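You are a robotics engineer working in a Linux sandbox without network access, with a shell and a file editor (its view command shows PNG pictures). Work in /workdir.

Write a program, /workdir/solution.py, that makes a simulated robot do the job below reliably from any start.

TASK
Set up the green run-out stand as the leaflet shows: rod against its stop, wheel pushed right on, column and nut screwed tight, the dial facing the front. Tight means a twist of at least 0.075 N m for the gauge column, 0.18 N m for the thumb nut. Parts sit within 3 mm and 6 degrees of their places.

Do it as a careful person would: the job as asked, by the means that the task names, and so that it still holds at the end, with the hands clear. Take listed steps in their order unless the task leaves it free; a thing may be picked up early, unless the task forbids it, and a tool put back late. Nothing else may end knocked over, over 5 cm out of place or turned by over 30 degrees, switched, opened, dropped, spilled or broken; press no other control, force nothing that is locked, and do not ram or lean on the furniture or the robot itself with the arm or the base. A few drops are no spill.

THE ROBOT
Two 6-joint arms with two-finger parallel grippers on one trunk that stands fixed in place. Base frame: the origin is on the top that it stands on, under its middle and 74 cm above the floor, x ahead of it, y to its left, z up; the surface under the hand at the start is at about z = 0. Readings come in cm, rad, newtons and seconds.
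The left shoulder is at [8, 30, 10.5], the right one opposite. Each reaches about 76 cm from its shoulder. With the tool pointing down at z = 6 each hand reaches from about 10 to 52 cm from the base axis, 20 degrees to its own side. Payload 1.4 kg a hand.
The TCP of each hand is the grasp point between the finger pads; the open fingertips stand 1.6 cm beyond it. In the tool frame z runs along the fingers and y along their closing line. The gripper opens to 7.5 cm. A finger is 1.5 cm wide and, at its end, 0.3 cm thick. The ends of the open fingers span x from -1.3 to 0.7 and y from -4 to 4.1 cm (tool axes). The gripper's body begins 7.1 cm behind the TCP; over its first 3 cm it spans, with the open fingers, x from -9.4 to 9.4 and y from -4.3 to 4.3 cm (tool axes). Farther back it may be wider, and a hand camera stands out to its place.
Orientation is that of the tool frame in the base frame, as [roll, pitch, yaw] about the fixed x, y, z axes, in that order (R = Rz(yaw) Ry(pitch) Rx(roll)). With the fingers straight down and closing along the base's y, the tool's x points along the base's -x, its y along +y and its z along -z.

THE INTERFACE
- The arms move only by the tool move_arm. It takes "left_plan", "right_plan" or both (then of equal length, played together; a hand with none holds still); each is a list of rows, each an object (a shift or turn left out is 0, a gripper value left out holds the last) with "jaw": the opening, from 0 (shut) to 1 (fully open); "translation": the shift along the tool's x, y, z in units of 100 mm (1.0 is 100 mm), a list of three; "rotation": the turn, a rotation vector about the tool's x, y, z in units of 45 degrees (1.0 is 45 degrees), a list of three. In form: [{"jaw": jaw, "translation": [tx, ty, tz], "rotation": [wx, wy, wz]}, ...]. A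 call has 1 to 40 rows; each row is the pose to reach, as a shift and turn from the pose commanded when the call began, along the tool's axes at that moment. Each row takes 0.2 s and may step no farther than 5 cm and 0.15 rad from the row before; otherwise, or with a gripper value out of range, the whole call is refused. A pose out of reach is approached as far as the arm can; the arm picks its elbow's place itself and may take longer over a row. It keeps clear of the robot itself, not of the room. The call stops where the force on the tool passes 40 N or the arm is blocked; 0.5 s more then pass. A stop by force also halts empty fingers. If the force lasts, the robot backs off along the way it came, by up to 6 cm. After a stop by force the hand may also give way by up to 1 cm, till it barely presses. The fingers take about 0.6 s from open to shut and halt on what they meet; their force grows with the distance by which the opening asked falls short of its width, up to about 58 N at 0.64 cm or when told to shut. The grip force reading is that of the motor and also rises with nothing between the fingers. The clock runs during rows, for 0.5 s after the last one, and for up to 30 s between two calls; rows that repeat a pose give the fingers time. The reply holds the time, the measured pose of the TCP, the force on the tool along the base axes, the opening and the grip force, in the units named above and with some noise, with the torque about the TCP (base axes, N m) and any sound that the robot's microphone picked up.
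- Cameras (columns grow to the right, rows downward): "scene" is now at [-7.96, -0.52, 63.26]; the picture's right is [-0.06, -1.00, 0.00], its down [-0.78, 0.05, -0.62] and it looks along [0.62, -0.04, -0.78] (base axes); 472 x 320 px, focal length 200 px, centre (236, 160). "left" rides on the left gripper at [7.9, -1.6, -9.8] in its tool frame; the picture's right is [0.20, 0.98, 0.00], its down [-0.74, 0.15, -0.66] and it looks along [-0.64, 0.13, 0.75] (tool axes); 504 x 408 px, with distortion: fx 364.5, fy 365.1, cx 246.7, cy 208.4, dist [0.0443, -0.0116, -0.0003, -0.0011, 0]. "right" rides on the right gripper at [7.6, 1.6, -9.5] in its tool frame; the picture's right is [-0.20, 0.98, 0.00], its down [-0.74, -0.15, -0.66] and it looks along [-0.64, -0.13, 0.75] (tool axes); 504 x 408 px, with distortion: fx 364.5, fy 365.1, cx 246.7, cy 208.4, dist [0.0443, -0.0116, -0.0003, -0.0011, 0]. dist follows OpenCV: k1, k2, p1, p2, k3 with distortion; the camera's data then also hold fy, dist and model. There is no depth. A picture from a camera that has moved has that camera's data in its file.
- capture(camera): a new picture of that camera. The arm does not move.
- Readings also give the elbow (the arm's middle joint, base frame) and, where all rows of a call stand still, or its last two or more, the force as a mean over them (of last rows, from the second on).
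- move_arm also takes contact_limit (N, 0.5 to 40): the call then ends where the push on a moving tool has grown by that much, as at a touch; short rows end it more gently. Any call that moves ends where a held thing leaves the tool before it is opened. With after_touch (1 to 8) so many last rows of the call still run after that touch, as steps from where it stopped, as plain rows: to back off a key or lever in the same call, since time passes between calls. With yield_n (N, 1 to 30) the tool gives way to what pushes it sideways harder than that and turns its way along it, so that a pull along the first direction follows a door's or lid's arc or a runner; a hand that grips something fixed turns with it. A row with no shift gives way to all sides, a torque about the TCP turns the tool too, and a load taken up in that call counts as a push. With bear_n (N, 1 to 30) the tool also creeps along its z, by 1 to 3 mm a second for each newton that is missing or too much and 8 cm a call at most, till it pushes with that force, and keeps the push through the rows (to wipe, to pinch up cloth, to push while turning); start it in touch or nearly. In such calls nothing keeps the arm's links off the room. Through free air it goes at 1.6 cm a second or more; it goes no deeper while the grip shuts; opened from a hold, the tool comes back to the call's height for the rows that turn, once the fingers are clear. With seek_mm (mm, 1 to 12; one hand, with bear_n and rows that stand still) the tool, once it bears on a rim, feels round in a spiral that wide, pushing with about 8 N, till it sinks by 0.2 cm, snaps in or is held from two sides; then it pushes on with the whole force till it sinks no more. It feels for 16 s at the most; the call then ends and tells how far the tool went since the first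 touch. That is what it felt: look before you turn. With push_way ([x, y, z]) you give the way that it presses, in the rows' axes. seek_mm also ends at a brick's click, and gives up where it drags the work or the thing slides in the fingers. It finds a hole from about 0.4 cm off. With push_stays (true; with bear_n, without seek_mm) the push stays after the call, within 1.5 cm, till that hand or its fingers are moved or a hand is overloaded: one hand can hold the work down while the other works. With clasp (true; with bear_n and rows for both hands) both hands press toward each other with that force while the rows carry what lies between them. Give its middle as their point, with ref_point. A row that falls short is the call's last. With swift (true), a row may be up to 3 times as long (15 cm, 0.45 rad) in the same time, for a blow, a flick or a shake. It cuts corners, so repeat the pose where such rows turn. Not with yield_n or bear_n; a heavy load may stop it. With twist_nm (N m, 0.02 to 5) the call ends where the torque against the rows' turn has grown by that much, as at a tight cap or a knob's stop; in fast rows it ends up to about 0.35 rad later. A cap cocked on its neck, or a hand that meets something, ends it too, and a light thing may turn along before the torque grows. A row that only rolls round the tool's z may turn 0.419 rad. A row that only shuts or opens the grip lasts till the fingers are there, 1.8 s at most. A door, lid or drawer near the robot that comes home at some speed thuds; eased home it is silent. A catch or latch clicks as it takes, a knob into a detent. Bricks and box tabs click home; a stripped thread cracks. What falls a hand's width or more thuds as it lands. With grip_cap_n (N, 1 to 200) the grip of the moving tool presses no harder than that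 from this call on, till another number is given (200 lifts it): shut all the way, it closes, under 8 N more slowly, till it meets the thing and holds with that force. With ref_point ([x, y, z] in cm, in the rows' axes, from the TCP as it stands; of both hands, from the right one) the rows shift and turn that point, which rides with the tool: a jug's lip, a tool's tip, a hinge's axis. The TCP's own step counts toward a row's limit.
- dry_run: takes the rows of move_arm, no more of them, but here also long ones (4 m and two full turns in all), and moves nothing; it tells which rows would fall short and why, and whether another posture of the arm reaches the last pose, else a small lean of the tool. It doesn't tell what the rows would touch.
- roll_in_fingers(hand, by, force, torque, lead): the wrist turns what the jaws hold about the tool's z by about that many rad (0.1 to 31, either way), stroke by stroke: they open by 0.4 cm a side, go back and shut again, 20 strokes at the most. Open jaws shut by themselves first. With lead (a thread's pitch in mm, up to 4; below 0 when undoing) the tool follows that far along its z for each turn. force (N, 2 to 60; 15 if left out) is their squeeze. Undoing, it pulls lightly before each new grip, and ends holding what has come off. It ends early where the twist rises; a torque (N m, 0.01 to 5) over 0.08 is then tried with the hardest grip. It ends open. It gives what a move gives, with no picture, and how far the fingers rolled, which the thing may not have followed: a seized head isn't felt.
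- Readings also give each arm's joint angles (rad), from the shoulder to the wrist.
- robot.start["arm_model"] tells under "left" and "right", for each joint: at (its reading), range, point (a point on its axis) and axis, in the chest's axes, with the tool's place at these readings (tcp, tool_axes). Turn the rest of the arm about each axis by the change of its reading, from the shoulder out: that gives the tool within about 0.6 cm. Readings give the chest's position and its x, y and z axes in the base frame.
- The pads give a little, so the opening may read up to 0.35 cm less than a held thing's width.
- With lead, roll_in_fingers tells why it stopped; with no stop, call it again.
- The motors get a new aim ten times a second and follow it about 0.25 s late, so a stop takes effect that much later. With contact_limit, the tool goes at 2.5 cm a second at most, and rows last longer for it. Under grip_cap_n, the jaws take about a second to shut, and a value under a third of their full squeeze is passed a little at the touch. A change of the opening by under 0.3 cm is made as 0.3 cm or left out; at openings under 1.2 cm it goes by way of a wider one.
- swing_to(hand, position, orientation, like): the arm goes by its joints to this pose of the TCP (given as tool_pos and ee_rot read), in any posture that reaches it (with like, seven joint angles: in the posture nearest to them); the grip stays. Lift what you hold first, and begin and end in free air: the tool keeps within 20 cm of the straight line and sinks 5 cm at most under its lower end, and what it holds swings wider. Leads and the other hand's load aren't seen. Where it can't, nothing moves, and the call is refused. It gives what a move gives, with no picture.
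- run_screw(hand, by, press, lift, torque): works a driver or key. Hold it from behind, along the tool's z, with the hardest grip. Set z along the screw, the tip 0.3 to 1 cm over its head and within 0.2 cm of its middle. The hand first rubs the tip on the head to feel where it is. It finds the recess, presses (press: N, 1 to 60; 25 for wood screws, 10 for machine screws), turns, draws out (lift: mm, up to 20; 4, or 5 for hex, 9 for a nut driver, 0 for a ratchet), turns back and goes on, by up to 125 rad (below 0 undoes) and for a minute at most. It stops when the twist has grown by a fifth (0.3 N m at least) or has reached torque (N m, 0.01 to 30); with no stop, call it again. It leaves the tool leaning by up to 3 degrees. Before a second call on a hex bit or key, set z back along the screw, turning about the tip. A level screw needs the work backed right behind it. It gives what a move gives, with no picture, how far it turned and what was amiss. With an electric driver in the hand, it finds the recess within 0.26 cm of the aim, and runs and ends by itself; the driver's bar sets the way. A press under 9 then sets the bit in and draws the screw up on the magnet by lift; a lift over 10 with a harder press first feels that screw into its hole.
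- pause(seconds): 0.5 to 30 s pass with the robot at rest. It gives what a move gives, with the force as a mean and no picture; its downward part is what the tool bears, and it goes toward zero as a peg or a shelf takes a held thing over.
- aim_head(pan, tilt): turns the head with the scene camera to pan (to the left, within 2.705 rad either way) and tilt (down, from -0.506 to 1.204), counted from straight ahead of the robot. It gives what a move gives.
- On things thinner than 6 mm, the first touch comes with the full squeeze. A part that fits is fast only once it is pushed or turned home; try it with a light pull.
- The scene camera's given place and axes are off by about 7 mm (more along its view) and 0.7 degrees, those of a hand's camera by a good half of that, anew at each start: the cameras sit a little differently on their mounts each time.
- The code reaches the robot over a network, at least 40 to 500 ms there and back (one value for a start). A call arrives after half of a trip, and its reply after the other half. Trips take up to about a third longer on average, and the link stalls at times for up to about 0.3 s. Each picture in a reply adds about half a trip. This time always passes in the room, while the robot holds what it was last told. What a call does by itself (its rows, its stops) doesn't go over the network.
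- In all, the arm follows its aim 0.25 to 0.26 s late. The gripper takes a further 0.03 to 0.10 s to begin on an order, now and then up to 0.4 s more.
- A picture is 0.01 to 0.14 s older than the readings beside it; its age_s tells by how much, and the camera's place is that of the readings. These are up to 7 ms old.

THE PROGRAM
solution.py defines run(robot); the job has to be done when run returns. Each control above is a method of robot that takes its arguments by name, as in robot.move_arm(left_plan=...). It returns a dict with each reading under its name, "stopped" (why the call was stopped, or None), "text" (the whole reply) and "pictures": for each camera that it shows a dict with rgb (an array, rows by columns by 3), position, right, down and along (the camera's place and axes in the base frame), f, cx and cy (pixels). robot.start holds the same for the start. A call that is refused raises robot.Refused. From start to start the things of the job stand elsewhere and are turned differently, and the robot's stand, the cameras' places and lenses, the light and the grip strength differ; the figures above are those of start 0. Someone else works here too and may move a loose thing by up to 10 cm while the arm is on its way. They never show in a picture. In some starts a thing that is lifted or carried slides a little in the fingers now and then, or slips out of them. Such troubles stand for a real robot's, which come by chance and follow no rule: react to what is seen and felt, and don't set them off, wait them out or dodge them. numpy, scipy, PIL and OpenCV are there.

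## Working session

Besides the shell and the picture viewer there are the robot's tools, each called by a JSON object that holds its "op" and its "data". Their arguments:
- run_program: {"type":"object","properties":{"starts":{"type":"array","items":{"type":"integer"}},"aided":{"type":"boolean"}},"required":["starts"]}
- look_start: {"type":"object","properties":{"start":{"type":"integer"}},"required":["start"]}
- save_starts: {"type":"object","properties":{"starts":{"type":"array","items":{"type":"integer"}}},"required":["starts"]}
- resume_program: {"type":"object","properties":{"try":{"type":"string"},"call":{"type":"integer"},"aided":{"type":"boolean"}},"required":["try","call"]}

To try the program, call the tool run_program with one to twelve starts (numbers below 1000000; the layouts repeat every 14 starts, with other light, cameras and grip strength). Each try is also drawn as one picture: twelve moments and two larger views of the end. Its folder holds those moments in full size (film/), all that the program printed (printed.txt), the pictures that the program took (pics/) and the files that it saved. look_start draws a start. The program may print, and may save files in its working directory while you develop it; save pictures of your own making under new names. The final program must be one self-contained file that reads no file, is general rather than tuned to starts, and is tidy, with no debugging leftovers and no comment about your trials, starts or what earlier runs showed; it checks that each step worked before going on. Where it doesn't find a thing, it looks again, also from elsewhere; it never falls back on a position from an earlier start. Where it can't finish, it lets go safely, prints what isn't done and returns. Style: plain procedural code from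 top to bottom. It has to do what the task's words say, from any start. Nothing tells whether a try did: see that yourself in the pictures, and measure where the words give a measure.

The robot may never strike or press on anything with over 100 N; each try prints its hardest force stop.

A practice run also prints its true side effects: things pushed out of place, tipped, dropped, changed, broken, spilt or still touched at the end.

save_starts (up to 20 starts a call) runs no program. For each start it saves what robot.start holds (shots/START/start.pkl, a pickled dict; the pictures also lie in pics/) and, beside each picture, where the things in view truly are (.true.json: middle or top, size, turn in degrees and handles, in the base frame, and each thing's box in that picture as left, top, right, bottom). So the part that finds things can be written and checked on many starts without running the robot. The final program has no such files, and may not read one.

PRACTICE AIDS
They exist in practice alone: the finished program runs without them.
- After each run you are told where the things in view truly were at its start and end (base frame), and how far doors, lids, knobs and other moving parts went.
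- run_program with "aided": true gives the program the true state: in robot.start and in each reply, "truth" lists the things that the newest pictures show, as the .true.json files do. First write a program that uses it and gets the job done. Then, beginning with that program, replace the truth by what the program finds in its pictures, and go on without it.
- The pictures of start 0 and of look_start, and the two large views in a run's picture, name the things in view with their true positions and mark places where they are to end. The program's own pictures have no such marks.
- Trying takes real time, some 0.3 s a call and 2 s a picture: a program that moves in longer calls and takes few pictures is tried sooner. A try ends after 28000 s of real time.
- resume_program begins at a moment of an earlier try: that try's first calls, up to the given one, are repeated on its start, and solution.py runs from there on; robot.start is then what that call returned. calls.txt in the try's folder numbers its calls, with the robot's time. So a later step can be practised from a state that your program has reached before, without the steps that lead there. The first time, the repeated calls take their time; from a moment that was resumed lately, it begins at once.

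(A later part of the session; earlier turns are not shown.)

```bash
cd /workdir && cat src/s8b_handle.py
```

```text
# ---------------------------------------------------------------- looking at parts

CAMERA_SPREAD = np.array([0.3, 0.3, 0.3, 0.006, 0.006, 0.006])  # how far a camera may be from where the joints put it


def marks(name, pose=None):
    """A few points on a thing."""
    hull = KIND[name]["hull"]
    return apply(WHERE[name] if pose is None else pose, hull[::len(hull) // 40 + 1])


def insight(shot, name):
    """The share of a part that a shot shows, and the information that it gives on its pose against the stand."""
    bodies, seen, centre = screens(shot, (name,)), inv(shot["camera"]), at(*marks(name).mean(0))
    noise = np.eye(6) / 100
    for each, known in ((name, 0.001), ("stand", 4)):
        points, pixels, normals = outline(shot, KIND[each]["form"], seen @ WHERE[each], bodies)
        moved = project(shot, apply(seen @ centre @ twist(1e-4 * np.eye(6)) @ inv(centre) @ WHERE[each], points))
        rows = ((moved - pixels) * normals).sum(2) / 1e-4 * CAMERA_SPREAD[:, None]
        noise = noise + np.linalg.inv(rows @ rows.T / 9 + known * np.eye(6))
    return in_sight(shot, marks(name), bodies).mean(), np.linalg.inv(noise)


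def face(hand, name, shots, near, steep=0.5, lowest=11.5):
    """Take a camera to where it adds most to what some shots tell of a part; whether it got there."""
    set_errors(hand, ARM[hand]["errors"])
    known, offers = np.eye(6) / 4 + sum(insight(shot, name)[1] for shot in shots), []
    near += 5 * (name == "rod")
    for far, askew in ((9, 0), (22, 0.2), (36, 0.4)):
        for q in viewpoints(hand, marks(name).mean(0), near, near + far, steep, lowest, OPEN, askew):
            share, information = insight(pretend(hand, q, ARM[hand]["shot"], OPEN), name)
            if share > 0.25:
                worth = np.linalg.slogdet(known + information)[1] / 2 + 3 * share
                offers.append((worth - 0.12 * length(q - ARM[hand]["q"]), q))
        if len(offers) > 40:
            break
    return any(travel(hand, q, jaw=OPEN) for _, q in sorted(offers, key=lambda offer: -offer[0])[:5])


def anchor(shot, without=()):
    """Fix a shot's camera on the stand and the parts in place, as far as they show, and trim the arm to it."""
    seen = inv(shot["camera"])
    terms = [(shot, KIND[name]["form"], lambda x, pose=seen @ WHERE[name]: inv(twist(x)) @ pose, screens(shot, (name,)))
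             for name in ["stand"] + DONE if name not in without]
    steps = np.r_[np.zeros((1, 6)), RANDOM.normal(0, 1, (700, 6)) * CAMERA_SPREAD]
    scores, counts = zip(*[agreement(shot, form, place(steps), bodies, 2) for _, form, place, bodies in terms])
    start = steps[(np.dot(counts, scores) - 0.3 * length(steps / CAMERA_SPREAD) ** 2).argmax()]
    x, _, good, counts = fit(terms, CAMERA_SPREAD / 2, (5, 4, 3, 2), start)
    DEV.say("anchor", shot["hand"], x, good, counts)  #dev
    if good.sum() > max(40, 0.55 * counts.sum()):
        shot["camera"] = shot["camera"] @ twist(x)
        ARM[shot["hand"]]["foot"] = shot["camera"] @ seen @ ARM[shot["hand"]]["foot"]
    return shot


def close_shots(name, near):
    """Two shots of the place where a thing was last seen, by the nearer hand if it can."""
    shots = []
    for hand in sorted(SIDE, key=lambda hand: length(ARM[hand]["base"][:3, 3] - marks(name).mean(0))):
        if len(shots) < 2:
            park(OTHER[hand])
        while len(shots) < 2 and face(hand, name, shots, near):
            shots.append(anchor(snap(hand), (name,)))
    return shots


def recognise(name, shots):
    """The best fit of a part about where it was left, and how well its edges match. On its seat it may have slid."""
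    views = best_views(name, shots, marks(name), 5)
    if not views:
        return 0, WHERE[name]
    if engaged(name, 1.0, 3.0):
        goal, way = goal_of(name)
        way, play = (-Y, 4) if name == "rod" else (way, PART[name]["depth"] + 2)
        slid = at(*np.outer(np.arange(0, play, 0.1), way).T) @ spun(name, goal, WHERE[name])
        likeliest = slid[match(name, views, slid, 1.5).argmax()]
        poses = [refine(name, views, pose, 0.15) for pose in (WHERE[name], likeliest)]
        pose = max(poses, key=lambda pose: match(name, views, pose[None], 0)[0])
        if name == "dial":
            turned = refine(name, views, pose @ turn(Z, np.pi), 0.15)
            pose = max(pose, turned, key=lambda pose: likeness(name, views, pose))
    else:
        pose = identify(name, shots, [rested(name, WHERE[name], 0.2)])[1]
    return match(name, views, pose[None], 0)[0], pose


def follow(name, shots):
    """Notice in some shots, if they show it, that a loose part has been moved a little way."""
    points = marks(name)
    if any(covers(shot, points, screens(shot, (name,))).mean() > 0.7 for shot in shots):
        if recognise(name, shots)[0] < 0.4 * KIND[name]["sure"]:
            score, pose = detect(name, shots, points.mean(0)[:2], 12, 3)
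            DEV.say("follow", name, score, pose is not None and untwist(pose))  #dev
            if score > 0.8 * KIND[name]["sure"]:
                WHERE[name] = pose


def look(name):
    """Find a part anew: where it was, else round there, else anywhere on the table."""
    enough = 0.72 * KIND[name]["sure"]
    for reach in (14, 25, 100, 100, 100):
        shots, score, pose, middle = [], 0, None, (0, 0)
        if name in WHERE:
            shots, middle = close_shots(name, 19), marks(name).mean(0)[:2]
            for other in loose(name):
                follow(other, shots)
            score, pose = recognise(name, shots)
            DEV.say("look", name, score, untwist(pose), misfit(name, pose, WHERE[name]))  #dev
            if score > enough + 0.12:
                WHERE[name] = pose
                return
            shots += close_shots(name, 33) if reach > 14 else []
        if reach > 25 or name not in WHERE:
            reach = 100
            for hand in SIDE:
                park(OTHER[hand])
                sweep(hand, shots, table_points(), 12)
        other, found = detect(name, shots, middle, reach)
        DEV.say("search", name, reach, other, found is not None and untwist(found))  #dev
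        if score > max(enough, other - 0.05):
            WHERE[name] = pose
            return
        if other > max(0.8 * enough, score + 0.05):
            WHERE[name] = found
    raise Trouble(f"the {name} is nowhere to be seen")


def slides(name, views, pose, grip):
    """The likeliest ways, each unlike the others, in which a part may have slid and tilted between the pads."""
    radius = length(apply(grip, KIND[name]["hull"])[:, ::2]).max()
    cells = 0.15 * np.r_[0:11, -10:0]
    steps = np.array([grid(cells, [0], cells, [0], [tilt], [0]) for tilt in np.arange(-7, 8) * min(0.07, 0.3 / radius)])
    scores = np.concatenate([match(name, views, pose @ twist(some) @ grip, 3) for some in steps])
    steps = steps.reshape(-1, 6)
    sized = steps * (1, 1, 1, 0, radius / 1.5, 0)
    scores -= 0.03 * length(sized)
    for _ in range(5):
        best = scores.argmax()
        scores[length(sized - sized[best]) < 0.4] = -1
        near = twist(steps[best] + RANDOM.normal(0, 1, (500, 6)) * (0.1, 0.05, 0.1, 0.005, 0.15 / radius, 0.005)) @ grip
        yield near[match(name, views, pose @ near, 1.5).argmax()]


def measure(hand):
    """Find how a part sits in the fingers, with the other camera too if that watches; gives its likeness."""
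    arm, name = ARM[hand], ARM[hand]["holds"]
    shots = [anchor(snap(each)) for each in [hand] + [OTHER[hand]] * arm["watched"]]
    views, pose, found = [(shot, screens(shot, (name,))) for shot in shots], tool(hand), []
    for grip in [arm["grip"], *slides(name, views, pose, arm["grip"])]:
        terms = [(shot, KIND[name]["form"], lambda x, seen=inv(shot["camera"]) @ pose: seen @ twist(x) @ grip, bodies)
                 for shot, bodies in views]
        spread = np.array([0.2, 0.05, 0.2, 0.01, 0.05, 0.01]) * (1 if arm["watched"] else 0.3)
        grip = twist(fit(terms, spread, (4, 3, 2, 2))[0]) @ grip
        score, (shift, angle) = match(name, views, (pose @ grip)[None], 0)[0], misfit(name, grip, arm["grip"])
        found.append((score - (0.05 if arm["watched"] else 0.2) * (shift + 3 * angle), score, grip))
        DEV.say("measure", name, score, untwist(grip @ inv(arm["grip"])))  #dev
    _, score, arm["grip"] = max(found, key=lambda each: each[0])
    WHERE[name] = pose @ arm["grip"]
    DEV.say("held", name, untwist(WHERE[name]))  #dev
    return score


# ---------------------------------------------------------------- picking up and putting down

def go_to(hand, poses, jaw=None):
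    """Take the tool to the first of some poses, with the other arm out of the way of them all."""
    set_errors(hand, ARM[hand]["errors"])
    ARM[hand]["booked"] = list(joints_for(hand, np.array(poses)))
    park(OTHER[hand])
    for _ in range(2):
        if travel(hand, ARM[hand]["booked"][0], jaw):
            return
        park(hand)
    raise Trouble(f"the {hand} arm finds no free way")


def shut(hand, name):
    """Shut the fingers and check that they hold the part."""
    arm = ARM[hand]
    set_jaw(hand, 0)
    DEV.say("gripped", name, arm["opening"], arm["width"])  #dev
    if abs(arm["opening"] - arm["width"] + 0.15) > 0.4:
        raise Trouble(f"the fingers did not close on the {name}")
    arm["holds"] = name


def pick(name, step):
    """Take a part as planned and lift it, unless it is already on its pin."""
    hand, grip, width = step["hand"], PART[name]["grips"][step["grip"]], PART[name]["widths"][step["grip"]]
    arm, pose, lift = ARM[hand], step["tool"], not engaged(name)
    approach = inv(pose) @ likest(name, rested(name, WHERE[name]), pose @ grip)
    go_to(hand, [pose @ at(0, 0, -STAND_OFF), pose], min(width + SPARE, OPEN))
    shot = anchor(snap(hand), (name,))
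    views, seen = [(shot, screens(shot, (name,)))], rested(name, WHERE[name], 0.2)
    if in_sight(shot, marks(name), views[0][1]).mean() > 0.2:
        seen = refine(name, views, seen, 0.2, level=True)
        score, (shift, angle) = match(name, views, seen[None], 0)[0], misfit(name, seen, WHERE[name])
        DEV.say("stand-off", name, score, shift, angle, untwist(seen))  #dev
        if score < 0.55 * KIND[name]["sure"] or shift > 0.9 or angle > 0.2:
            raise Trouble(f"the {name} is not where it was")
    WHERE[name] = likest(name, seen, pose @ approach)
    pose = WHERE[name] @ inv(approach)
    arm.update(width=width, source=WHERE[name], close=True, watched=False)
    settle(hand, pose @ at(0, 0, -2.8), 0.15)
    settle(hand, pose, 0.1, 0.7)
    shut(hand, name)
    arm["grip"] = twist(untwist(inv(tool(hand)) @ pose) * (1, 0, 1, 0, 1, 0)) @ grip
    WHERE[name] = tool(hand) @ arm["grip"]
    if lift:
        settle(hand, at(*LIFT) @ pose, 0.6, 0.7)


def release(hand):
    """Open the fingers and draw them back."""
    arm = ARM[hand]
    pose = tool(hand)
    drive(hand, list(np.linspace(arm["aim"], arm["q"], 6)[1:]), pressing=True)
    arm["holds"] = None
    set_jaw(hand, min(arm["width"] + SPARE, OPEN))
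    arm["aim"] = arm["q"]
    arm.update(booked=[], close=False)
    glide(hand, pose @ at(0, 0, -STAND_OFF), 0.7)


def held(hand):
    return ARM[hand]["grip"][None], np.array([ARM[hand]["width"]])


def hover(hand, name):
    """Hold a part just off its seat and measure it there with both cameras; gives its pose when seated."""
    arm, (goal, way) = ARM[hand], goal_of(name)
    if engaged(name):
        goal = spun(name, goal, WHERE[name])
    else:
        costs, (pose,) = seat_options(hand, name, np.zeros(1), held(hand))
        if costs[0] == np.inf:
            raise Trouble(f"the {name} cannot be put in place as it is held")
        goal = spun(name, goal, pose @ arm["grip"])
        go_to(hand, [at(*way * (PART[name]["depth"] + 1.5)) @ pose, pose, pose @ at(0, 0, -STAND_OFF)])
    shots = [pretend(hand, arm["q"], arm["shot"])]
    arm["watched"] = face(OTHER[hand], name, shots, 17, 0.25, 7)
    if measure(hand) < 0.5 * KIND[name]["sure"]:
        raise Trouble(f"the {name} has shifted in the fingers")
    return goal


def height_of(hand, goal, way):
    return (WHERE[ARM[hand]["holds"]] - goal)[:3, 3] @ way


def lower(hand, goal, way, depth):
    """Lower a held part on its way to a goal till it is stopped; gives the height at which that is.

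    While the part is more than depth from the goal, what the joints lag is made up for.
    """
    arm = ARM[hand]
    seated, bias, waits = goal @ inv(arm["grip"]), np.zeros(6), 3
    asked = height = height_of(hand, goal, way)
    while asked > -0.7 and height - asked < 0.7:
        astray = length((WHERE[arm["holds"]] - goal)[:3, 3] - way * height)
        step = np.clip(abs(height - depth) / 2, 0.35, 1)
        if depth + 0.1 < height < depth + 0.55 and astray > 0.07 and waits:
            step, waits = 0.03, waits - 1
        heights = np.linspace(asked, asked - step, 4)[1:]
        drive(hand, list(joints_for(hand, at(*np.outer(heights, way).T) @ seated) + bias), pressing=True)
        asked, height = heights[-1], height_of(hand, goal, way)
        DEV.say("lower", asked, height, WHERE[arm["holds"]][:3, 3] - goal[:3, 3], untwist(WHERE[arm["holds"]] @ inv(goal))[3:])  #dev
        if height > depth + 0.1:
            bias += 0.6 * (joints_for(hand, at(*way * height) @ seated) - arm["q"])
    return height


def press(hand, goal, way, least):
    """Slowly push a held part home, keeping it straight, with at least some force; gives its height.

    The force grows only while the part hardly moves.
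    """
    arm, bias, force = ARM[hand], np.zeros(6), 0
    before = height = height_of(hand, goal, way)
    while (force < least and height > -0.5) or (height > 0.1 and force < 30):
        force += 1.5 + force / 6 if before - height < 0.25 else -force / 6
        q = joints_for(hand, at(*way * height) @ goal @ inv(arm["grip"]))
        bias += 0.5 * (q - arm["q"])
        aim = q + bias + strain(hand, q, WHERE[arm["holds"]][:3, 3], -way * force)
        lag = untwist(inv(tool(hand)) @ tool_at(hand, aim))
        if length(lag[:3]) > 6.5 or length(lag[3:]) > 0.27:
            break
        if drive(hand, list(np.linspace(arm["aim"], aim, 13)[1:]), pressing=True)["stopped"]:
            break
        before, height = height, height_of(hand, goal, way)
        DEV.say("press", force, height, WHERE[arm["holds"]][:3, 3] - goal[:3, 3], untwist(WHERE[arm["holds"]] @ inv(goal))[3:], bias)  #dev
    return height


def insert(hand, name):
    """Put a held part on its seat, or on its thread. The rod is laid down short of its stop and then pushed."""
    arm, way, depth = ARM[hand], goal_of(name)[1], PART[name]["depth"]
    seat = hover(hand, name)
    goal = at(0, -0.55) @ seat if name == "rod" else seat
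    for attempt in range(5):
        if attempt or not engaged(name):
            settle(hand, at(*way * (depth + 1.2)) @ goal @ inv(arm["grip"]), 0.15)
        if attempt:
            measure(hand)
        height = lower(hand, goal, way, depth)
        DEV.say("inserted", name, attempt, height)  #dev
        if height < depth - 0.4 and PART[name]["screwed"]:
            return
        if height < depth - 0.15 and not PART[name]["screwed"]:
            height = press(hand, goal, way, 7 if name == "wheel" else 0)
        if height < 0.2:
            if name == "rod":
                press(hand, seat, -Y, 2)
            return
    glide(hand, at(*way * (depth + 2)) @ goal @ inv(arm["grip"]), 0.7)
    raise Trouble(f"the {name} does not go in")


def draw_back(hand):
    """Slide the held rod along its vees and leave it clear of the stop's socket."""
    start, loaded = WHERE["rod"], engaged("wheel")
    settle(hand, at(0, -2.2, 0.1) @ likest("rod", goal_of("rod")[0], start) @ inv(ARM[hand]["grip"]), 0.3, 0.3)
    if loaded:
        WHERE["wheel"] = WHERE["rod"] @ inv(start) @ WHERE["wheel"]
    release(hand)


def turning(hand, pose, angles):
    """The joint angles that turn a held part from a pose about the upright through its origin."""
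    centre = at(*pose[:3, 3])
    return joints_for(hand, centre @ turn(Z, angles) @ inv(centre) @ pose @ inv(ARM[hand]["grip"]))


def stroke(hand, pose):
    """Clear the other arm away; gives how far a held part can then be turned from a pose, clockwise and back."""
    arm, angles = ARM[hand], np.arange(-100, 101) * 0.05
    postures = turning(hand, pose, angles)
    free = leeway(hand, postures) > 0.05
    arm["booked"] = list(postures[free][::10])
    park(OTHER[hand])
    free &= clearance(hand, postures, arm["width"] + 1, furniture((arm["holds"],))) > 0.05
    free[1:] &= abs(np.diff(postures, axis=0)).max(1) < 0.15
    return angles[100 - np.cumprod(free[99::-1]).sum()], angles[100 + np.cumprod(free[101:]).sum()]


def swivel(hand):
    """Turn the dial in its hole towards the front, as far as this grip allows."""
    pose, wanted = spun("dial", goal_of("dial")[0], WHERE["dial"]), to_front()
    if abs(wanted[0]) > 0.02:
        possible = np.clip(wanted, *stroke(hand, pose))
        angle = possible[abs(wanted - possible).argmin()]
        DEV.say("swivel", wanted, angle)  #dev
        drive(hand, list(np.linspace(ARM[hand]["aim"], ARM[hand]["q"], 4)[1:]))
        drive(hand, turning(hand, pose, np.linspace(0, angle, int(abs(angle) / 0.08) + 2)[1:]), pressing=True)


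def is_tight(twists, least):
    """Whether the last twists exceed those of the easy first turns by some least amount, beyond their scatter."""
    counts = np.arange(1, len(twists) + 1)
    grown = np.array(twists[::-1]) - min(np.median(twists[:45]), 0.09)
    return grown[:2].min() > 0.7 * least and (np.cumsum(grown) / counts > least + 0.07 / np.sqrt(counts))[1:].any()


def screw(hand, name):
    """Turn a held part that rests on its thread clockwise, stroke by stroke, till it stays hard to turn."""
    arm, goal = ARM[hand], likest(name, goal_of(name)[0], WHERE[name])
    height = height_of(hand, goal, Z)
    last, first = stroke(hand, at(0, 0, height) @ goal)
    DEV.say("stroke", first, last)  #dev
    if first - last < 0.6:
        raise Trouble(f"there is no room to turn the {name}")
    angle, turned, twists, axis, least = 0, 0, [0.08] * 3, inv(tool(hand)) @ goal, PART[name]["screwed"]
    while not is_tight(twists, least):
        pose = at(0, 0, height) @ goal
        if angle - last < 0.1:
            back = turning(hand, pose, np.linspace(angle, first, 12))
            drive(hand, back[[0, 0]], pressing=True)
            arm["holds"] = None
            set_jaw(hand, arm["width"] + 1)
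            arm["aim"] = arm["q"]
            drive(hand, back[1:])
            settle(hand, tool_at(hand, back[-1]), 0.12)
            shut(hand, name)
            angle, axis = first, inv(tool(hand)) @ goal
        step = min(0.15 if twists[-1] > 0.12 + least else max(0.3, 1.5 * height), angle - last)
        path = turning(hand, pose, np.linspace(angle, angle - step, 4)[1:])
        drive(hand, path + strain(hand, path[-1], pose[:3, 3], -2 * Z), pressing=True)
        angle, turned, height = angle - step, turned + step, max(height - step * PITCH / (2 * np.pi), 0)
        lag = untwist(tool(hand) @ inv(tool_at(hand, path[-1])))[5]
        twists.append((2 * STIFFNESS[5] * lag + arm["torque"][2]) / 3)
        astray = length((tool(hand) @ axis - goal)[:2, 3])
        DEV.say("turn", turned, angle, "twist", twists[-1], twists[-1] - np.median(twists), lag, arm["torque"][2], "astray", astray, height, arm["opening"], [DEV.S["truth"].get(name, {}).get(k) for k in ("yaw", "foot_top_z")])  #dev
        if astray > 0.6 and max(twists[-4:]) - np.median(twists) > least:
            break  # it rolls in the fingers, so it is as tight as they can make it
        if astray > 0.6 or turned > 60:
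            raise Trouble(f"the {name} does not get tight")
    TIGHT.append(name)


def put_down(hand, name, place):
    """Leave a held part on the table."""
    arm = ARM[hand]
    costs, tools = place_options(hand, name, place, np.zeros(1), held(hand))
    if costs[0] == np.inf:
        raise Trouble(f"the {name} cannot be put down as it is held")
    goal = tools[0] @ arm["grip"]
    go_to(hand, [at(0, 0, 2) @ tools[0], tools[0]])
    measure(hand)
    settle(hand, at(0, 0, 1.5) @ goal @ inv(arm["grip"]), 0.2)
    lower(hand, goal, Z, 0.3)
    release(hand)
    if misfit(name, goal, place)[1] > 0.1:
        WHERE[name] = place


def let_go(hand):
    """Free a hand after trouble. What it holds is left on its pin, on a free spot or where it came from."""
    arm, name = ARM[hand], ARM[hand]["holds"]
    arm["failed"] += [tool_at(hand, q) for q in arm["booked"][:1]]
    places = free_places(name, 24) + [arm["source"]] if name and not engaged(name) else []
    for place in [at(0, 0, z) @ place for z in (0, 0.7, 1.5) for place in places]:
        try:
            if arm["holds"]:
                put_down(hand, name, place)
        except Trouble as trouble:
            DEV.say("let go", trouble)  #dev
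            continue
    if arm["close"]:
        release(hand)
    arm["booked"] = []
```

```bash
cd /workdir && cat src/s9_main.py
```

```text
# ---------------------------------------------------------------- the job

PATIENCE = 5000  # seconds after which no more moves are begun


def survey():
    """Calibrate the arms and find everything on the table."""
    shots = find_stand()
    for hand in SIDE:
        learn_arm(hand, shots)
        sweep(hand, shots, table_points(), 10)
        park(hand)
    for attempt in range(2):
        for name in FIXTURES + ("vee", "second vee", "stop", "wheel", "rod", "sleeve", "nut", "dial", "arm", "column"):
            if name not in WHERE:
                score, pose = detect(name, shots)
                DEV.say("found", name, score, pose is not None and untwist(pose))  #dev
                if score > 0.55 * KIND[name]["sure"]:
                    WHERE[name] = pose
        if "leaflet" in WHERE:
            WHERE.pop("unknown", None)
        if attempt or all(name in WHERE for name in FIXTURES + tuple(PART)):
            break
        more = []
        for hand in SIDE:
            sweep(hand, more, table_points(), 10)
            park(hand)
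        shots += more
    DEV.keep("survey", shots=shots)  #dev


def loose(but):
    return [name for name in PART if name in WHERE and name not in DONE and name != but]


def touches(name, poses, other, margin):
    """Whether a part at any of some poses comes within a margin of another thing."""
    return gaps(solids(KIND[other]["form"], WHERE[other]), apply(poses, KIND[name]["hull"]), 0).min() < margin


def lying_on(name):
    """The loose parts that a part would run into if it were lifted."""
    lifted = at(0, 0, np.linspace(1, LIFT[2], 6)) @ WHERE[name]
    return [other for other in loose(name) if touches(name, lifted, other, 0)
            and marks(other)[:, 2].mean() > marks(name)[:, 2].mean()]


def in_the_way(name):
    """The loose parts that lie on the stand, or where a part has to pass to its seat."""
    goal, way = goal_of(name)
    passing = at(*np.outer(np.linspace(0, PART[name]["depth"] + 2, 5), way).T) @ goal
    return [other for other in loose(name) if touches(name, passing, other, 1)
            or (touches(other, WHERE[other], "stand", 0.3) and marks(other)[:, 2].mean() > PLATE)]


def shut_in(name):
    """Whether a loose part can be taken now, but not once the parts before it are in place."""
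    now, order = dict(WHERE), list(PART)
    for earlier in order[:order.index(name)]:
        WHERE[earlier] = goal_of(earlier)[0]
    later = min(pick_options(hand, name, order[order.index(name):])[0].min() for hand in SIDE)
    WHERE.clear()
    WHERE.update(now)
    return later == np.inf and min(pick_options(hand, name, order)[0].min() for hand in SIDE) < np.inf


def in_place(name):
    """Whether a part was last seen in its place; the wheel's is on a rod that is against the stop."""
    goal = PART["rod"]["seat"] @ PART[name]["seat"] if name == "wheel" else goal_of(name)[0]
    shift, angle = misfit(name, WHERE[name], goal)
    DEV.say("in place?", name, shift, angle)  #dev
    return shift < 0.24 and angle < 0.08 and (name in TIGHT or not PART[name]["screwed"])


def check_stop():
    """See that the stop has withstood the pushes on the rod; else put it back, and the rod if that was in place."""
    look("stop")
    if not in_place("stop"):
        print("The stop has left its socket.")
        again = ["stop"] + ["rod"] * ("rod" in DONE)
        DONE[:] = [name for name in DONE if name not in again]
        for name in again:
            move(name)


def install(hand, name):
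    """Put a held part in its place, screw or turn it as need be and let go of it."""
    insert(hand, name)
    if PART[name]["screwed"]:
        screw(hand, name)
    if name == "dial":
        swivel(hand)
    release(hand)
    if name in ("rod", "wheel"):
        check_stop()


def move(name, aside=False, waiting=()):
    """Bring a part to its place, or just aside, after whatever hinders that; the waiting parts stay."""
    DONE[:] = [other for other in DONE if other != name]
    for _ in range(5 if aside else 12):
        if LINK["time"] > PATIENCE:
            break
        try:
            look(name)
            if not aside and in_place(name):
                DONE.append(name)
                return
            hindering = [] if engaged(name) else lying_on(name) + ([] if aside else in_the_way(name))
            sliding = aside and name == "rod" and engaged(name)
            step = plan(name, aside and not sliding)
            DEV.say("plan", name, aside, hindering, step["cost"], step["hand"], untwist(step["tool"]), step["place"] is not None and untwist(step["place"]))  #dev
            if step["cost"] == np.inf and not hindering:
                hindering = [other for other in loose(name) if touches(name, WHERE[name], other, 2.9)
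                             and plan(name, aside, (other,))["cost"] < np.inf]
            hindering = [other for other in hindering if other not in waiting]
            if hindering:
                move(hindering[0], True, (name, *waiting))
                continue
            if step["cost"] == np.inf:
                raise Trouble(f"no hand can get at the {name}")
            pick(name, step)
            if step["place"] is not None:
                put_down(step["hand"], name, step["place"])
            elif sliding:
                draw_back(step["hand"])
            else:
                install(step["hand"], name)
            if aside:
                return
        except Trouble as trouble:
            print(f"Trying again: {trouble}.")
            DEV.say("trouble", trouble)  #dev
            for hand in SIDE:
                let_go(hand)
    raise Trouble(f"the {name} could not be moved where it should go")


def assemble():
    for name in PART:
        if name in WHERE and name not in DONE and shut_in(name):
            try:
                move(name, True)
            except Trouble as trouble:
                print(f"Going on, though {trouble}.")
    for name in PART:
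        if name not in DONE:
            move(name)
            for arm in ARM.values():
                arm["failed"] = []
            DEV.keep(name)  #dev
    check_stop()
    move("wheel")


def run(robot):
    robot = DEV.start(robot, globals())  #dev
    begin(robot)
    try:
        survey()
        assemble()
        print("The stand is set up.")
    except Trouble as trouble:
        print(f"Stopped, as {trouble}. Not done: {', '.join(name for name in PART if name not in DONE)}.")
    for hand in SIDE:
        try:
            let_go(hand)
            park(hand)
        except Trouble as trouble:
            print(f"The {hand} arm stays where it is, as {trouble}.")
```

```bash
cd /workdir && cat src/s5_motion.py
```

```text
# ---------------------------------------------------------------- moving and looking

LINK = {}  # the robot, and the time on its clock
STIFFNESS = np.array([80, 80, 80, 15, 10, 10])  # of the joints, in N m per rad


def read_pose(reply, hand):
    return frame(Rotation.from_euler("xyz", reply[hand + "_ee_rot"]).as_matrix(), reply[hand + "_tool_pos"])


def read_camera(picture):
    axes = np.array([picture["right"], picture["down"], picture["along"]]).T
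    return frame(Rotation.from_matrix(axes).as_matrix(), picture["position"])


def take_in(reply):
    LINK["time"] = reply["time"]
    for hand, arm in ARM.items():
        arm.update(q=solve(hand, inv(foot(hand)) @ read_pose(reply, hand)), opening=reply[hand + "_grip_width"],
                   force=np.array(reply[hand + "_ft_force"]), torque=np.array(reply[hand + "_torque"]))
        if arm["holds"]:
            WHERE[arm["holds"]] = tool(hand) @ arm["grip"]


def snap(hand):
    """A new shot from the camera of a hand at rest."""
    picture = LINK["robot"].capture(camera=hand)["pictures"][hand]
    shot = {key: picture[key] for key in ("rgb", "f", "cx", "cy")}
    shot.update(fy=picture.get("fy", picture["f"]), dist=picture.get("dist", np.zeros(5)), hand=hand, images={},
                arms={name: (arm["q"], arm["opening"]) for name, arm in ARM.items()},
                camera=tool(hand) @ ARM[hand]["mount"])
    ARM[hand]["shot"] = shot
    DEV.shot(shot)  #dev
    return shot


def drive(hand, path, jaw=None, pressing=False):
    """Play joint angles as rows. Unless pressing, the next move starts from where the arm has got to."""
    arm = ARM[hand]
    path = joint_path(hand, [arm["aim"], *path], 4.2)
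    for first in range(0, len(path), 40):
        piece = path[first:first + 40]
        steps = untwist(inv(chain(hand, arm["aim"])[-1]) @ chain(hand, piece)[-1])
        rows = [{"translation": (step[:3] / 10).tolist(), "rotation": (step[3:] / (np.pi / 4)).tolist()}
                for step in steps]
        if jaw is not None:
            rows = [dict(row, jaw=float(np.clip(jaw / OPEN, 0, 1))) for row in rows]
        try:
            reply = LINK["robot"].move_arm(**{hand + "_plan": rows})
        except LINK["robot"].Refused as refusal:
            raise Trouble(f"the {hand} arm refused a move: {refusal}") from refusal
        take_in(reply)
        DEV.moved(hand, piece, reply)  #dev
        arm["aim"], name = piece[-1], arm["holds"]
        if name and arm["opening"] < 0.2:
            arm.update(holds=None, aim=arm["q"])
            WHERE[name] = at(*tool(hand)[:2, 3]) @ KIND[name]["rests"][0]
            raise Trouble(f"the {name} has slipped out of the fingers")
        if reply["stopped"] or "out of reach" in reply["text"]:
            arm["aim"] = arm["q"]
            return reply
    if not pressing:
        arm["aim"] = arm["q"]
    return reply


def glide(hand, pose, step):
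    """Move the tool in a straight line."""
    start = tool_at(hand, ARM[hand]["aim"])
    way = untwist(inv(start) @ pose)
    path = list(joints_for(hand, between(start, pose, int(max(length(way[:3]) / step, length(way[3:]) / 0.1)) + 1)))
    return drive(hand, path + path[-1:])


def settle(hand, pose, within, step=1.5):
    """Move the tool to a pose in free air and take out what the soft joints leave."""
    for _ in range(4):
        stopped = glide(hand, pose, step)["stopped"]
        miss = untwist(inv(pose) @ tool(hand))
        miss = max(length(miss[:3]), 6 * length(miss[3:]))
        if stopped or miss < within:
            break
    if miss > within + 0.5:
        raise Trouble(f"the {hand} hand is held back")


def strain(hand, q, point, force):
    """How far beyond q the soft joints have to aim for the tool to push at a point with a force."""
    local = apply(inv(tool_at(hand, q)), point)
    return (apply(tool_at(hand, q + 1e-4 * np.eye(6)), local) - point) @ force * 100 / STIFFNESS


def set_jaw(hand, opening):
    drive(hand, [ARM[hand]["aim"]] * 4, jaw=opening, pressing=True)


def body_balls(hand, q, opening, load):
    """Centres and radii of the balls of an arm at many joint angles, with its fingers and its load."""
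    centres, radii = arm_balls(hand, q)
    poses = tool_at(hand, q)
    return (np.concatenate([centres, apply(poses, finger_balls(opening)), apply(poses, load)], 1),
            np.r_[radii + 0.5, FINGER_BALLS[:, 3], np.zeros(len(load))])


def spacing(points, sizes, centres, radii):
    """For each of many sets of balls, the least gap to some other balls."""
    squares = (points ** 2).sum(2)[..., None] - 2 * points @ centres.T + (centres ** 2).sum(1)
    return (np.sqrt(np.maximum(squares, 0)) - sizes[:, None] - radii).min((1, 2))


def guard(hand, q, opening):
    """The room that the robot's own guard, which goes by the readings, leaves a hand at many joint angles."""
    links = [foot(hand) @ link for link in chain(hand, q)]
    palm = np.array(LINK_BALLS[6]) * (1, SIDE[hand], 1, 1)
    points = np.concatenate([apply(links[6], palm[:, :3]), apply(links[6], finger_balls(opening))], 1)
    sizes = np.r_[palm[:, 3], FINGER_BALLS[:, 3] + 0.35]
    rooms = [length(points - apply(links[i], ball[:3])[:, None]) - sizes - ball[3] - 0.7
             for i in (0, 1) for ball in LINK_BALLS[i]]
    return np.min([gaps(FEET, points, sizes), *rooms], (0, 2))


def clearance(hand, q, opening, bodies, load=np.zeros((0, 3)), shun="booked"):
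    """The room left round an arm at joint angles q, with points of a load in the tool's frame.

    Of the other arm it shuns just the "foot", the "arm" as it stands, or also where that is "booked" to go.
    """
    q = np.atleast_2d(q)
    centres, radii = body_balls(hand, q, opening, load)
    points, sizes, beyond = centres[:, SHOULDER_BALLS:], radii[SHOULDER_BALLS:], SHOULDER_BALLS + len(LINK_BALLS[2])
    room = np.minimum(np.minimum(gaps(bodies, points, sizes), points[..., 2] - sizes).min(1), guard(hand, q, opening))
    for ball in range(SHOULDER_BALLS):
        apart = length(centres[:, beyond:] - centres[:, ball, None]) - radii[beyond:]
        room = np.minimum(room, apart.min(1) - radii[ball] + 0.5)
    other = ARM[OTHER[hand]]
    for posture in [other["q"], *other["booked"]][:None if shun == "booked" else 1]:
        centres, radii = body_balls(OTHER[hand], posture[None], other["opening"], load_of(OTHER[hand])[::4])
        margins = np.where(np.arange(len(radii)) < len(LINK_BALLS[0]), 0, -99 if shun == "foot" else 2.5)
        room = np.minimum(room, spacing(points, sizes, centres[0], radii + margins))
    return room


def load_of(hand):
    name = ARM[hand]["holds"]
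    return apply(ARM[hand]["grip"], KIND[name]["hull"]) if name else np.zeros((0, 3))


def joint_path(hand, stops, step):
    """Joint angles through some stops, so close that the tool moves by less than step between them."""
    path = []
    for start, end in zip(stops, stops[1:]):
        poses = chain(hand, np.linspace(start, end, 9))[-1]
        moves = untwist(inv(poses[:-1]) @ poses[1:])
        far = max(8 * length(moves[:, :3]).max(), 240 * length(moves[:, 3:]).max(), 30 * abs(end - start).max())
        path += list(np.linspace(start, end, int(far / step) + 2)[1:])


def route(hand, goal):
    """Stops on a free way to some joint angles; it keeps high, as loose things may have been moved."""
    arm = ARM[hand]
    start, opening, load, bodies = arm["q"], arm["opening"], load_of(hand), furniture((arm["holds"],))
    ends = clearance(hand, [start, goal], opening, bodies, load, "arm")
    if ends[1] < -0.4:
        return None
    lowest = np.r_[load, [(0, 0, 1.6), (-9.4, 0, -6.5), (10, 0, -8.5)]]

    def cost(stops):
        path = np.concatenate([np.linspace(a, b, 7) for a, b in zip(stops, stops[1:])])
        poses = tool_at(hand, path)
        low = np.maximum(11.5 - apply(poses, lowest)[..., 2].min(1), 0)
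        return (length(np.diff(path, axis=0)) + 0.02 * length(np.diff(poses[:, :2, 3], axis=0)) * low[1:]).sum()

    def is_free(stops):
        path = joint_path(hand, stops, 2.0)
        away = np.minimum(*[length(path - end) * 5 + min(room, 1) - 0.15 for end, room in zip((start, goal), ends)])
        return (leeway(hand, path).min() > min(leeway(hand, start), 0) - 0.01
                and (clearance(hand, path, opening, bodies, load, "arm") > np.minimum(away, 1.5)).all())

    def raised(q):
        lifts = [(0, -a, -b, 0, 0, 0) for a, b in ((0.15, 0), (0.3, 0), (0.1, 0.25), (0.3, 0.3))]
        return [[]] + [[np.clip(q + lift, LOW + 0.1, HIGH - 0.1)] for lift in lifts]

    ways = [[start, *a, *b, goal] for a in raised(start) for b in raised(goal)]
    for attempt in range(4):
        for stops in sorted(ways, key=cost):
            if is_free(stops):
                return stops
        ways = []
        for _ in range(30):
            share = np.sort(RANDOM.uniform(0, 1, (1 + attempt, 1)), 0)
            via = start + share * (goal - start) + RANDOM.normal((0, -0.3, -0.1, 0, 0, 0), 0.35, (1 + attempt, 6))
            ways.append([start, *raised(start)[RANDOM.integers(3)], *np.clip(via, LOW + 0.12, HIGH - 0.12),
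                         *raised(goal)[RANDOM.integers(3)], goal])
    return None


def travel(hand, goal, jaw=None):
    """Take an arm to some joint angles by a free way; whether it got there."""
    stops = route(hand, goal)
    if stops is None:
        DEV.say("no route", hand, goal)  #dev
        return False
    path = list(joint_path(hand, [ARM[hand]["aim"]] + stops[1:], 3.2 if ARM[hand]["holds"] else 4.0))
    before = ([ARM[hand]["aim"]] + path)[-2]
    reply = drive(hand, path[:-1] + [before + share * (goal - before) for share in (0.6, 0.9, 1, 1)], jaw=jaw)
    if reply["stopped"]:
        raise Trouble(f"the {hand} arm was stopped on its way: {reply['stopped']}")
    return abs(ARM[hand]["q"] - goal).max() < 0.12


def park(hand):
    """Draw an arm back to its own side, high above the table."""
    for swing in (0.0, -0.4, -0.8, -1.3, 0.4):
        goal = np.array([swing, -0.35, 1.45, 1.3, np.pi / 2, 0])
        room = clearance(hand, goal, ARM[hand]["opening"], furniture((ARM[hand]["holds"],)), load_of(hand))[0]
        if room > 2 and (length(goal - ARM[hand]["q"]) < 0.1 or travel(hand, goal)):
            return


def viewpoints(hand, targets, near, far, steep, lowest, opening=NARROW, askew=0.0, most=60):
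    """Random joint angles, in reach and clear of things, from which the camera faces one of some targets.

    The target shows within askew of the spot just past the fingertips, under a slope whose sine is at least steep.
    """
    count, targets = 12000, np.atleast_2d(targets)
    targets = targets[RANDOM.integers(len(targets), size=count)]
    way = targets - ARM[hand]["foot"][:3, 3]
    swing, lean, pitch, spin = RANDOM.uniform((-1.2, -1.1, -0.7, -np.pi), (1.2, 1.1, 1.2, np.pi), (count, 4)).T
    poses = turn(Z, np.arctan2(way[:, 1], way[:, 0]) + swing) @ turn(X, lean) @ turn(Y, -pitch) @ DOWN @ turn(Z, spin)
    sight = unit((0, -0.27, 1) + RANDOM.uniform(-askew, askew, (count, 3)) * (1, 0.5, 0))
    spot = apply(ARM[hand]["mount"], RANDOM.uniform(near, far, (count, 1)) * sight)
    poses[:, :3, 3] = targets - (poses[:, :3, :3] @ spot[..., None])[..., 0]
    slope = unit((poses @ ARM[hand]["mount"])[:, :3, 3] - targets)[:, 2]
    q = joints_for(hand, poses[(slope > steep) & (poses[:, 2, 3] > lowest)])
    q, free = q[leeway(hand, q) > 0.06], []
    for first in range(0, len(q), 150):
        if len(free) < most:
            free += list(q[first:first + 150][clearance(hand, q[first:first + 150], opening, furniture()) > 2])
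    return np.reshape(free[:most], (-1, 6))


def pretend(hand, q, shot, opening=None):
    """What a shot like this one would cover if it were taken at other joint angles."""
    arms = {name: (arm["q"], arm["opening"]) for name, arm in ARM.items()}
    arms[hand] = q, ARM[hand]["opening"] if opening is None else opening
    return dict(shot, hand=hand, arms=arms, camera=tool_at(hand, q) @ ARM[hand]["mount"])
```

```bash
cd /workdir && cat src/s3_parts.py; cat tmp/exp1.py; cat tmp/mkexp.sh; cat build.py; cat tmp/sub.py; ls dev
```

```text
# ---------------------------------------------------------------- the things

PLATE = 2.2
DOWEL = [(0.29, PLATE), (0.29, PLATE + 0.8), (0.17, PLATE + 0.92)]
BOLT_HEAD = np.r_[circle(0.6, PLATE, 6), circle(0.6, 2.8, 6)]
STAND_OUTLINE = join(slab(4, 9, 16.5, PLATE, 0.2),
                     *[line((3.4 * a, 10 * b, PLATE), (3.4 * b, -10 * a, PLATE), 0.4)
                       for a in (1, -1) for b in (1, -1)])
STAND = join(STAND_OUTLINE,
             *[lathe(DOWEL, at(x, y), (1,)) for x in (-1.7, 1.7) for y in (-7, 7)],
             lathe([(1.02, PLATE), (1.02, PLATE + 1.53)], at(0, 13.35), (0,)),
             lathe([(0.36, PLATE), (0.36, PLATE + 1.12), (0.26, PLATE + 1.22)], at(7, 0), (1,)),
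             lathe([(0.29, PLATE), (0.29, PLATE + 8.9), (0.17, PLATE + 9.1)], at(11.6, 0), (1,)),
             *[join(ring(0.73, 2.25, at(x, y)), shape(hulls=[BOLT_HEAD], pose=at(x, y)))
               for x in (-3.9, 11.9) for y in (-15.4, 15.4)])
MAST = lathe([(5.8, 0), (5.8, 5), (4.2, 9), (4.2, 60)])
ARM_PLATE = join(box(-4, 4, -10.5, 10.5, 0, 0.3), box(-3, 3, -3, 3, 0, 6))
FEET = join(*[box(-4, 4, -10.5, 10.5, 0, 6, foot(hand)) for hand in SIDE])  # as the robot's own guard takes them
BEHIND_STAND = box(16, 45, -45, 45, 0, 28)  # kept clear until the leaflet has been found
UPRIGHT = turn(X, np.pi / 2)  # stands a drawing in x and y up into x and z
FLIP = turn(X, np.pi)


def vee(half, top, mouth, apex, thick, pose=SAME, bottom=0.0):
    corners = [(half, bottom), (half, top), (mouth, top), (0, apex), (-mouth, top), (-half, top), (-half, bottom)]
    return prism(corners, -thick / 2, thick / 2, pose @ UPRIGHT, pieces=([0, 1, 2, 3, 6], [0, 3, 4, 5, 6]))


def frame_lines(y0, y1, v0, v1):
    """A rectangle on the leaflet's sloping face."""
    corners = apply(turn(Y, 0.524), [(0, y0, v0), (0, y1, v0), (0, y1, v1), (0, y0, v1)])
    return join(*[line(corners[i - 1], corners[i], 0.8) for i in range(4)])


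def kind(form, colour, middle, skin, rests, step=0.3, twins=(), wobble=0.03, sure=0.5):
    """What is known of a kind of thing.

    Its colour is strongest at middle. The skin lists a colour, points that have it and the way they face.
    Rests are the ways it can lie, step is how finely it is searched for, twins are poses that look alike,
    wobble is how far it may lean, and sure is the likeness that leaves no doubt.
    """
    points = np.concatenate([edges(form, 100 * eye)[0] for eye in np.eye(3) + 0.01])
    hull = points[np.unique((points / 0.5).round(), axis=0, return_index=True)[1]]
    rests = [at(0, 0, -apply(rest, points)[:, 2].min()) @ rest for rest in rests]
    return {"form": form, "hull": hull, "colour": colour, "middle": np.array(middle, float), "skin": skin,
            "rests": rests, "step": step, "twins": twins, "wobble": wobble, "sure": sure}


FACE = turn(Y, -np.pi / 2)  # from the dial's frame to one whose z leaves its face
PLUNGER = [(0.15, -7.45), (0.15, -5.9), (0.39, -5.7), (0.39, -3.2), (0.7, -3.2), (0.7, -2.55)]
VEE = kind(vee(2.8, 4.6, 1.8, 2.8, 2.6), "blue", (0, 0, 2),
           [("blue", grid([-2, -1, 1, 2], [-0.7, 0.7], [0.8, 2.4]), 0 * Z)],
           [SAME, UPRIGHT, turn(Y, np.pi / 2), FLIP], twins=[at(0, 0, 4.6) @ FLIP])
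KIND = {
    "stand": {"form": STAND},
    "unknown": {"form": BEHIND_STAND},
    "leaflet": kind(join(shape(hulls=[[(x, y, z) for x, z in ((0.2, 0), (15.4, 26.3), (19.3, 0)) for y in (-21, 21)]]),
                         frame_lines(-21, 21, 0.3, 30.3), frame_lines(-19.7, -10.5, 2.2, 7.2),
                         frame_lines(-10.1, 10.1, 1.05, 27.3), frame_lines(-20.2, 20.2, 9.75, 18.55)),
                    "green", (2.35, -15.1, 4.07),
                    [("green", apply(turn(Y, 0.524), grid([0], [-11.5, -13, -17, -18.5], [5.5, 6.5])), 0 * Z)],
                    [SAME], step=0.6, wobble=0.005),
    "cradle": kind(join(slab(0, 6, 10, 1, 0.2), vee(2.4, 3.3, 1.9, 1.4, 2.4, at(-3.2, -4), 1),
                        *[vee(1.03, 3.15, 0.85, 2.3, 1.2, at(3.5, y), 1) for y in (-7, 7)]),
                   "pale", (0, 0, 1), [("pale", grid([-4, 0], [0, 4, 8], [1]), 0 * Z)], [SAME], step=0.7,
                   twins=[turn(Z, np.pi)], wobble=0.005, sure=0.32),
    "board": kind(join(slab(0, 6.5, 4, 1, 0.2), lathe([(1.05, 1), (1.05, 2.6)], at(-4, 0)), ring(0.6, 2.6, at(-4, 0)),
                       lathe([(0.95, 1), (0.95, 5.6)], at(3.5, 0)), ring(0.45, 5.6, at(3.5, 0))),
                  "pale", (0, 0, 1), [("pale", grid([-5, 0, 5], [-2.7, 2.7], [1]), 0 * Z)], [SAME], step=0.5,
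                  twins=[turn(Z, np.pi)], wobble=0.005),
    "vee": VEE,
    "second vee": VEE,
    "stop": kind(lathe([(0.49, 0), (0.49, 1.5), (0.79, 1.5), (0.79, 4.9), (0.63, 5.1)]), "red", (0, 0, 3.3),
                 [("red", grid([0], [0], [2, 2.6, 3.2, 3.8, 4.4]), 0 * Z)], [SAME, FLIP, UPRIGHT]),
    "rod": kind(lathe([(0.6, 0), (0.6, 21.5), (0.4, 21.5), (0.4, 23.8), (0.2, 24)], smooth=(3,)), "black", (0, 0, 22.8),
                [("black", grid([0], [0], [22, 22.5, 23, 23.5]), 0 * Z)],
                [UPRIGHT], step=0.4, twins=[at(0, 0, 24) @ FLIP], wobble=0.005),
    "wheel": kind(join(lathe([(2, -0.9), (2, 0.9)]), *[ring(radius, z) for radius in (0.52, 0.9) for z in (-0.9, 0.9)]),
                  "black", (0, 0, 0), [("black", circle(1.5, 0, 10), 0 * Z)], [UPRIGHT, SAME]),
    "column": kind(join(lathe([(1.3, 0), (1.3, 2.18), (0.6, 2.18), (0.6, 8.2), (0.38, 8.33), (0.38, 10.2)]),
                        ring(0.4, 0)),
                   "clutter", (0, 0, 1.5), [], [SAME, turn(X, 1.685)], step=0.35, sure=0.42),
    "sleeve": kind(join(lathe([(1.28, 0), (1.28, 5)]), ring(0.63, 0), ring(0.63, 5)), "yellow", (0, 0, 2.5),
                   [("yellow", np.r_[circle(0.9, 1, 5), circle(0.9, 4, 5)], 0 * Z)], [SAME, UPRIGHT]),
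    "arm": kind(join(box(-8.1, 6, -1.1, 1.1, 0, 1.4, step=0.45),
                     *[ring(radius, z, at(x, 0)) for z in (0, 1.4)
                       for x, radius in ((-7, 0.42), (0, 0.63), (4.6, 0.34))]),
                "orange", (-1.05, 0, 0.7), [("orange", grid([-7.8, -5, -3, 2, 3.5, 5.5], [-0.6, 0.6], [0.7]), 0 * Z)],
                [SAME, UPRIGHT], step=0.4, twins=[at(-2.1, 0) @ turn(Z, np.pi)], wobble=0.012),
    "nut": kind(join(lathe([(0.87, 0), (0.87, 0.53), (1.39, 0.53), (1.39, 1.57)]), ring(0.48, 0), ring(0.48, 1.57)),
                "yellow", (0, 0, 1.05), [("yellow", circle(0.95, 1.05, 8), 0 * Z)], [SAME, FLIP, UPRIGHT],
                twins=[at(0, 0, 1.57) @ FLIP]),
    "dial": kind(join(lathe([(2.43, -1), (2.6, -0.83), (2.6, 0.88)], FACE), ring(2.66, 1.02, FACE),
                      lathe([(0.28, 2.6), (0.28, 3.4)], smooth=(0,)), lathe(PLUNGER, smooth=(0, 1))),
                 "black", (0, 0, 0), [(colour, apply(FACE, circle(1.5, z, 8)), -z * X)
                                      for colour, z in (("black", -1), ("plain", -1), ("printed", 1))],
                 [FACE, inv(FACE), turn(X, 1.23), turn(X, -1.23)],
                 twins=np.r_[turn(X, around(48)), turn(X, around(48)) @ turn(Z, np.pi)], wobble=0.3),
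}
FIXTURES = ("leaflet", "cradle", "board")
HOMES = {"rod": ("cradle", at(3.5, 12, 3.2) @ UPRIGHT), "wheel": ("cradle", at(-3.2, -4, 4.2) @ UPRIGHT)}
WHERE = {}  # the last known pose of every thing
def tr():
    T = DEV.S['truth']
    return [(T[k]['centre'], T[k]['yaw'], T[k].get('tilt')) for k in ('rod', 'stop')]
hand = 'right'; arm = ARM[hand]
measure(hand)
seat = likest('rod', goal_of('rod')[0], WHERE['rod']); goal = at(0, -0.55) @ seat
settle(hand, at(0, 0, 2.8) @ goal @ inv(arm['grip']), 0.15)
lower(hand, goal, Z, 1.6)
snap('left'); DEV.say('X laid', WHERE['rod'][:3, 3] - seat[:3, 3], tr())
bias = np.zeros(6)
for k in range(22):
    asked = 0.55 - 0.07 * k
    q = joints_for(hand, at(0, -asked) @ seat @ inv(arm['grip']))
    drive(hand, list(np.linspace(arm['aim'], q + bias, 4)[1:]), pressing=True)
    h = height_of(hand, seat, -Y)
    bias += 0.5 * (joints_for(hand, at(0, -h) @ seat @ inv(arm['grip'])) - arm['q'])
    snap('left'); DEV.say('X step', asked, WHERE['rod'][:3, 3] - seat[:3, 3], arm['force'], tr())
pose = tool(hand)
drive(hand, list(np.linspace(arm["aim"], arm["q"], 6)[1:]), pressing=True)
snap('left'); DEV.say('X eased', WHERE['rod'][:3, 3] - seat[:3, 3], arm['force'], tr())
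arm['holds'] = None
set_jaw(hand, 2.6)
snap('left'); DEV.say('X opened', tr())
#!/bin/bash
# mkexp.sh RUN CALL file
printf '%s\n%s\nLINK["time"]=0; G=dict(globals()); exec(open("/workdir/%s").read(), G)' $1 $2 $3 > /workdir/tmp/resume.txt
cd /workdir; python build.py dev/main_s.py
import glob,sys,re
files=sorted(glob.glob('/workdir/src/s*.py'))
for a in sys.argv[1:]:
    if a.endswith('.py'): files.append(a)
src=''.join(open(f).read() for f in files)
if 'final' in sys.argv:
    src=''.join(l for l in src.splitlines(True) if not l.rstrip().endswith('#dev'))
    assert 'DEV' not in src
else:
    src=src.replace('import cv2\n','import sys; sys.path.insert(0,"/workdir/dev"); import devtools as DEV\nimport cv2\n',1)
out='/workdir/lib.py' if 'lib' in sys.argv else '/workdir/solution.py'
open(out,'w').write(src); compile(src,'solution.py','exec'); print(len(src.splitlines()),'lines')
if 'lib' not in sys.argv and 'final' not in sys.argv: open('/workdir/lib.py','w').write(src)
def sub(f,a,b,n=1):
    import glob
    f=glob.glob('/workdir/src/'+f+'*')[0] if not f.endswith('.py') else f
    s=open(f).read(); assert s.count(a)>=1,(f,a); assert n==0 or s.count(a)==1,('many',f,a); open(f,'w').write(s.replace(a,b))
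__pycache__
ba.py
col.py
col2.py
col3.py
data.py
det.py
devtools.py
dials.py
dialv.py
err3.py
err4.py
err5.py
errmodel.py
errmodel2.py
errs.py
fin.py
fingba.py
fk1.py
fk2.py
fk3.py
fk4.py
fv.py
guard.py
guard2.py
harness.py
kin.py
main_close.py
main_k.py
main_k2.py
main_r.py
main_s.py
main_u.py
main_x1.py
main_x2.py
main_x3.py
main_x4.py
main_x5.py
main_x6.py
main_x7.py
main_x8.py
main_x9.py
mc.py
mc2.py
mc3.py
ms.py
ms2.py
msv.py
mv.py
nut2.py
nutba.py
nutv.py
parts0.py
pl.py
replay.py
sc.py
standba.py
state.py
t.py
t2.py
tight.py
trackall.py
truestand.py
tw.py
vis.py
```

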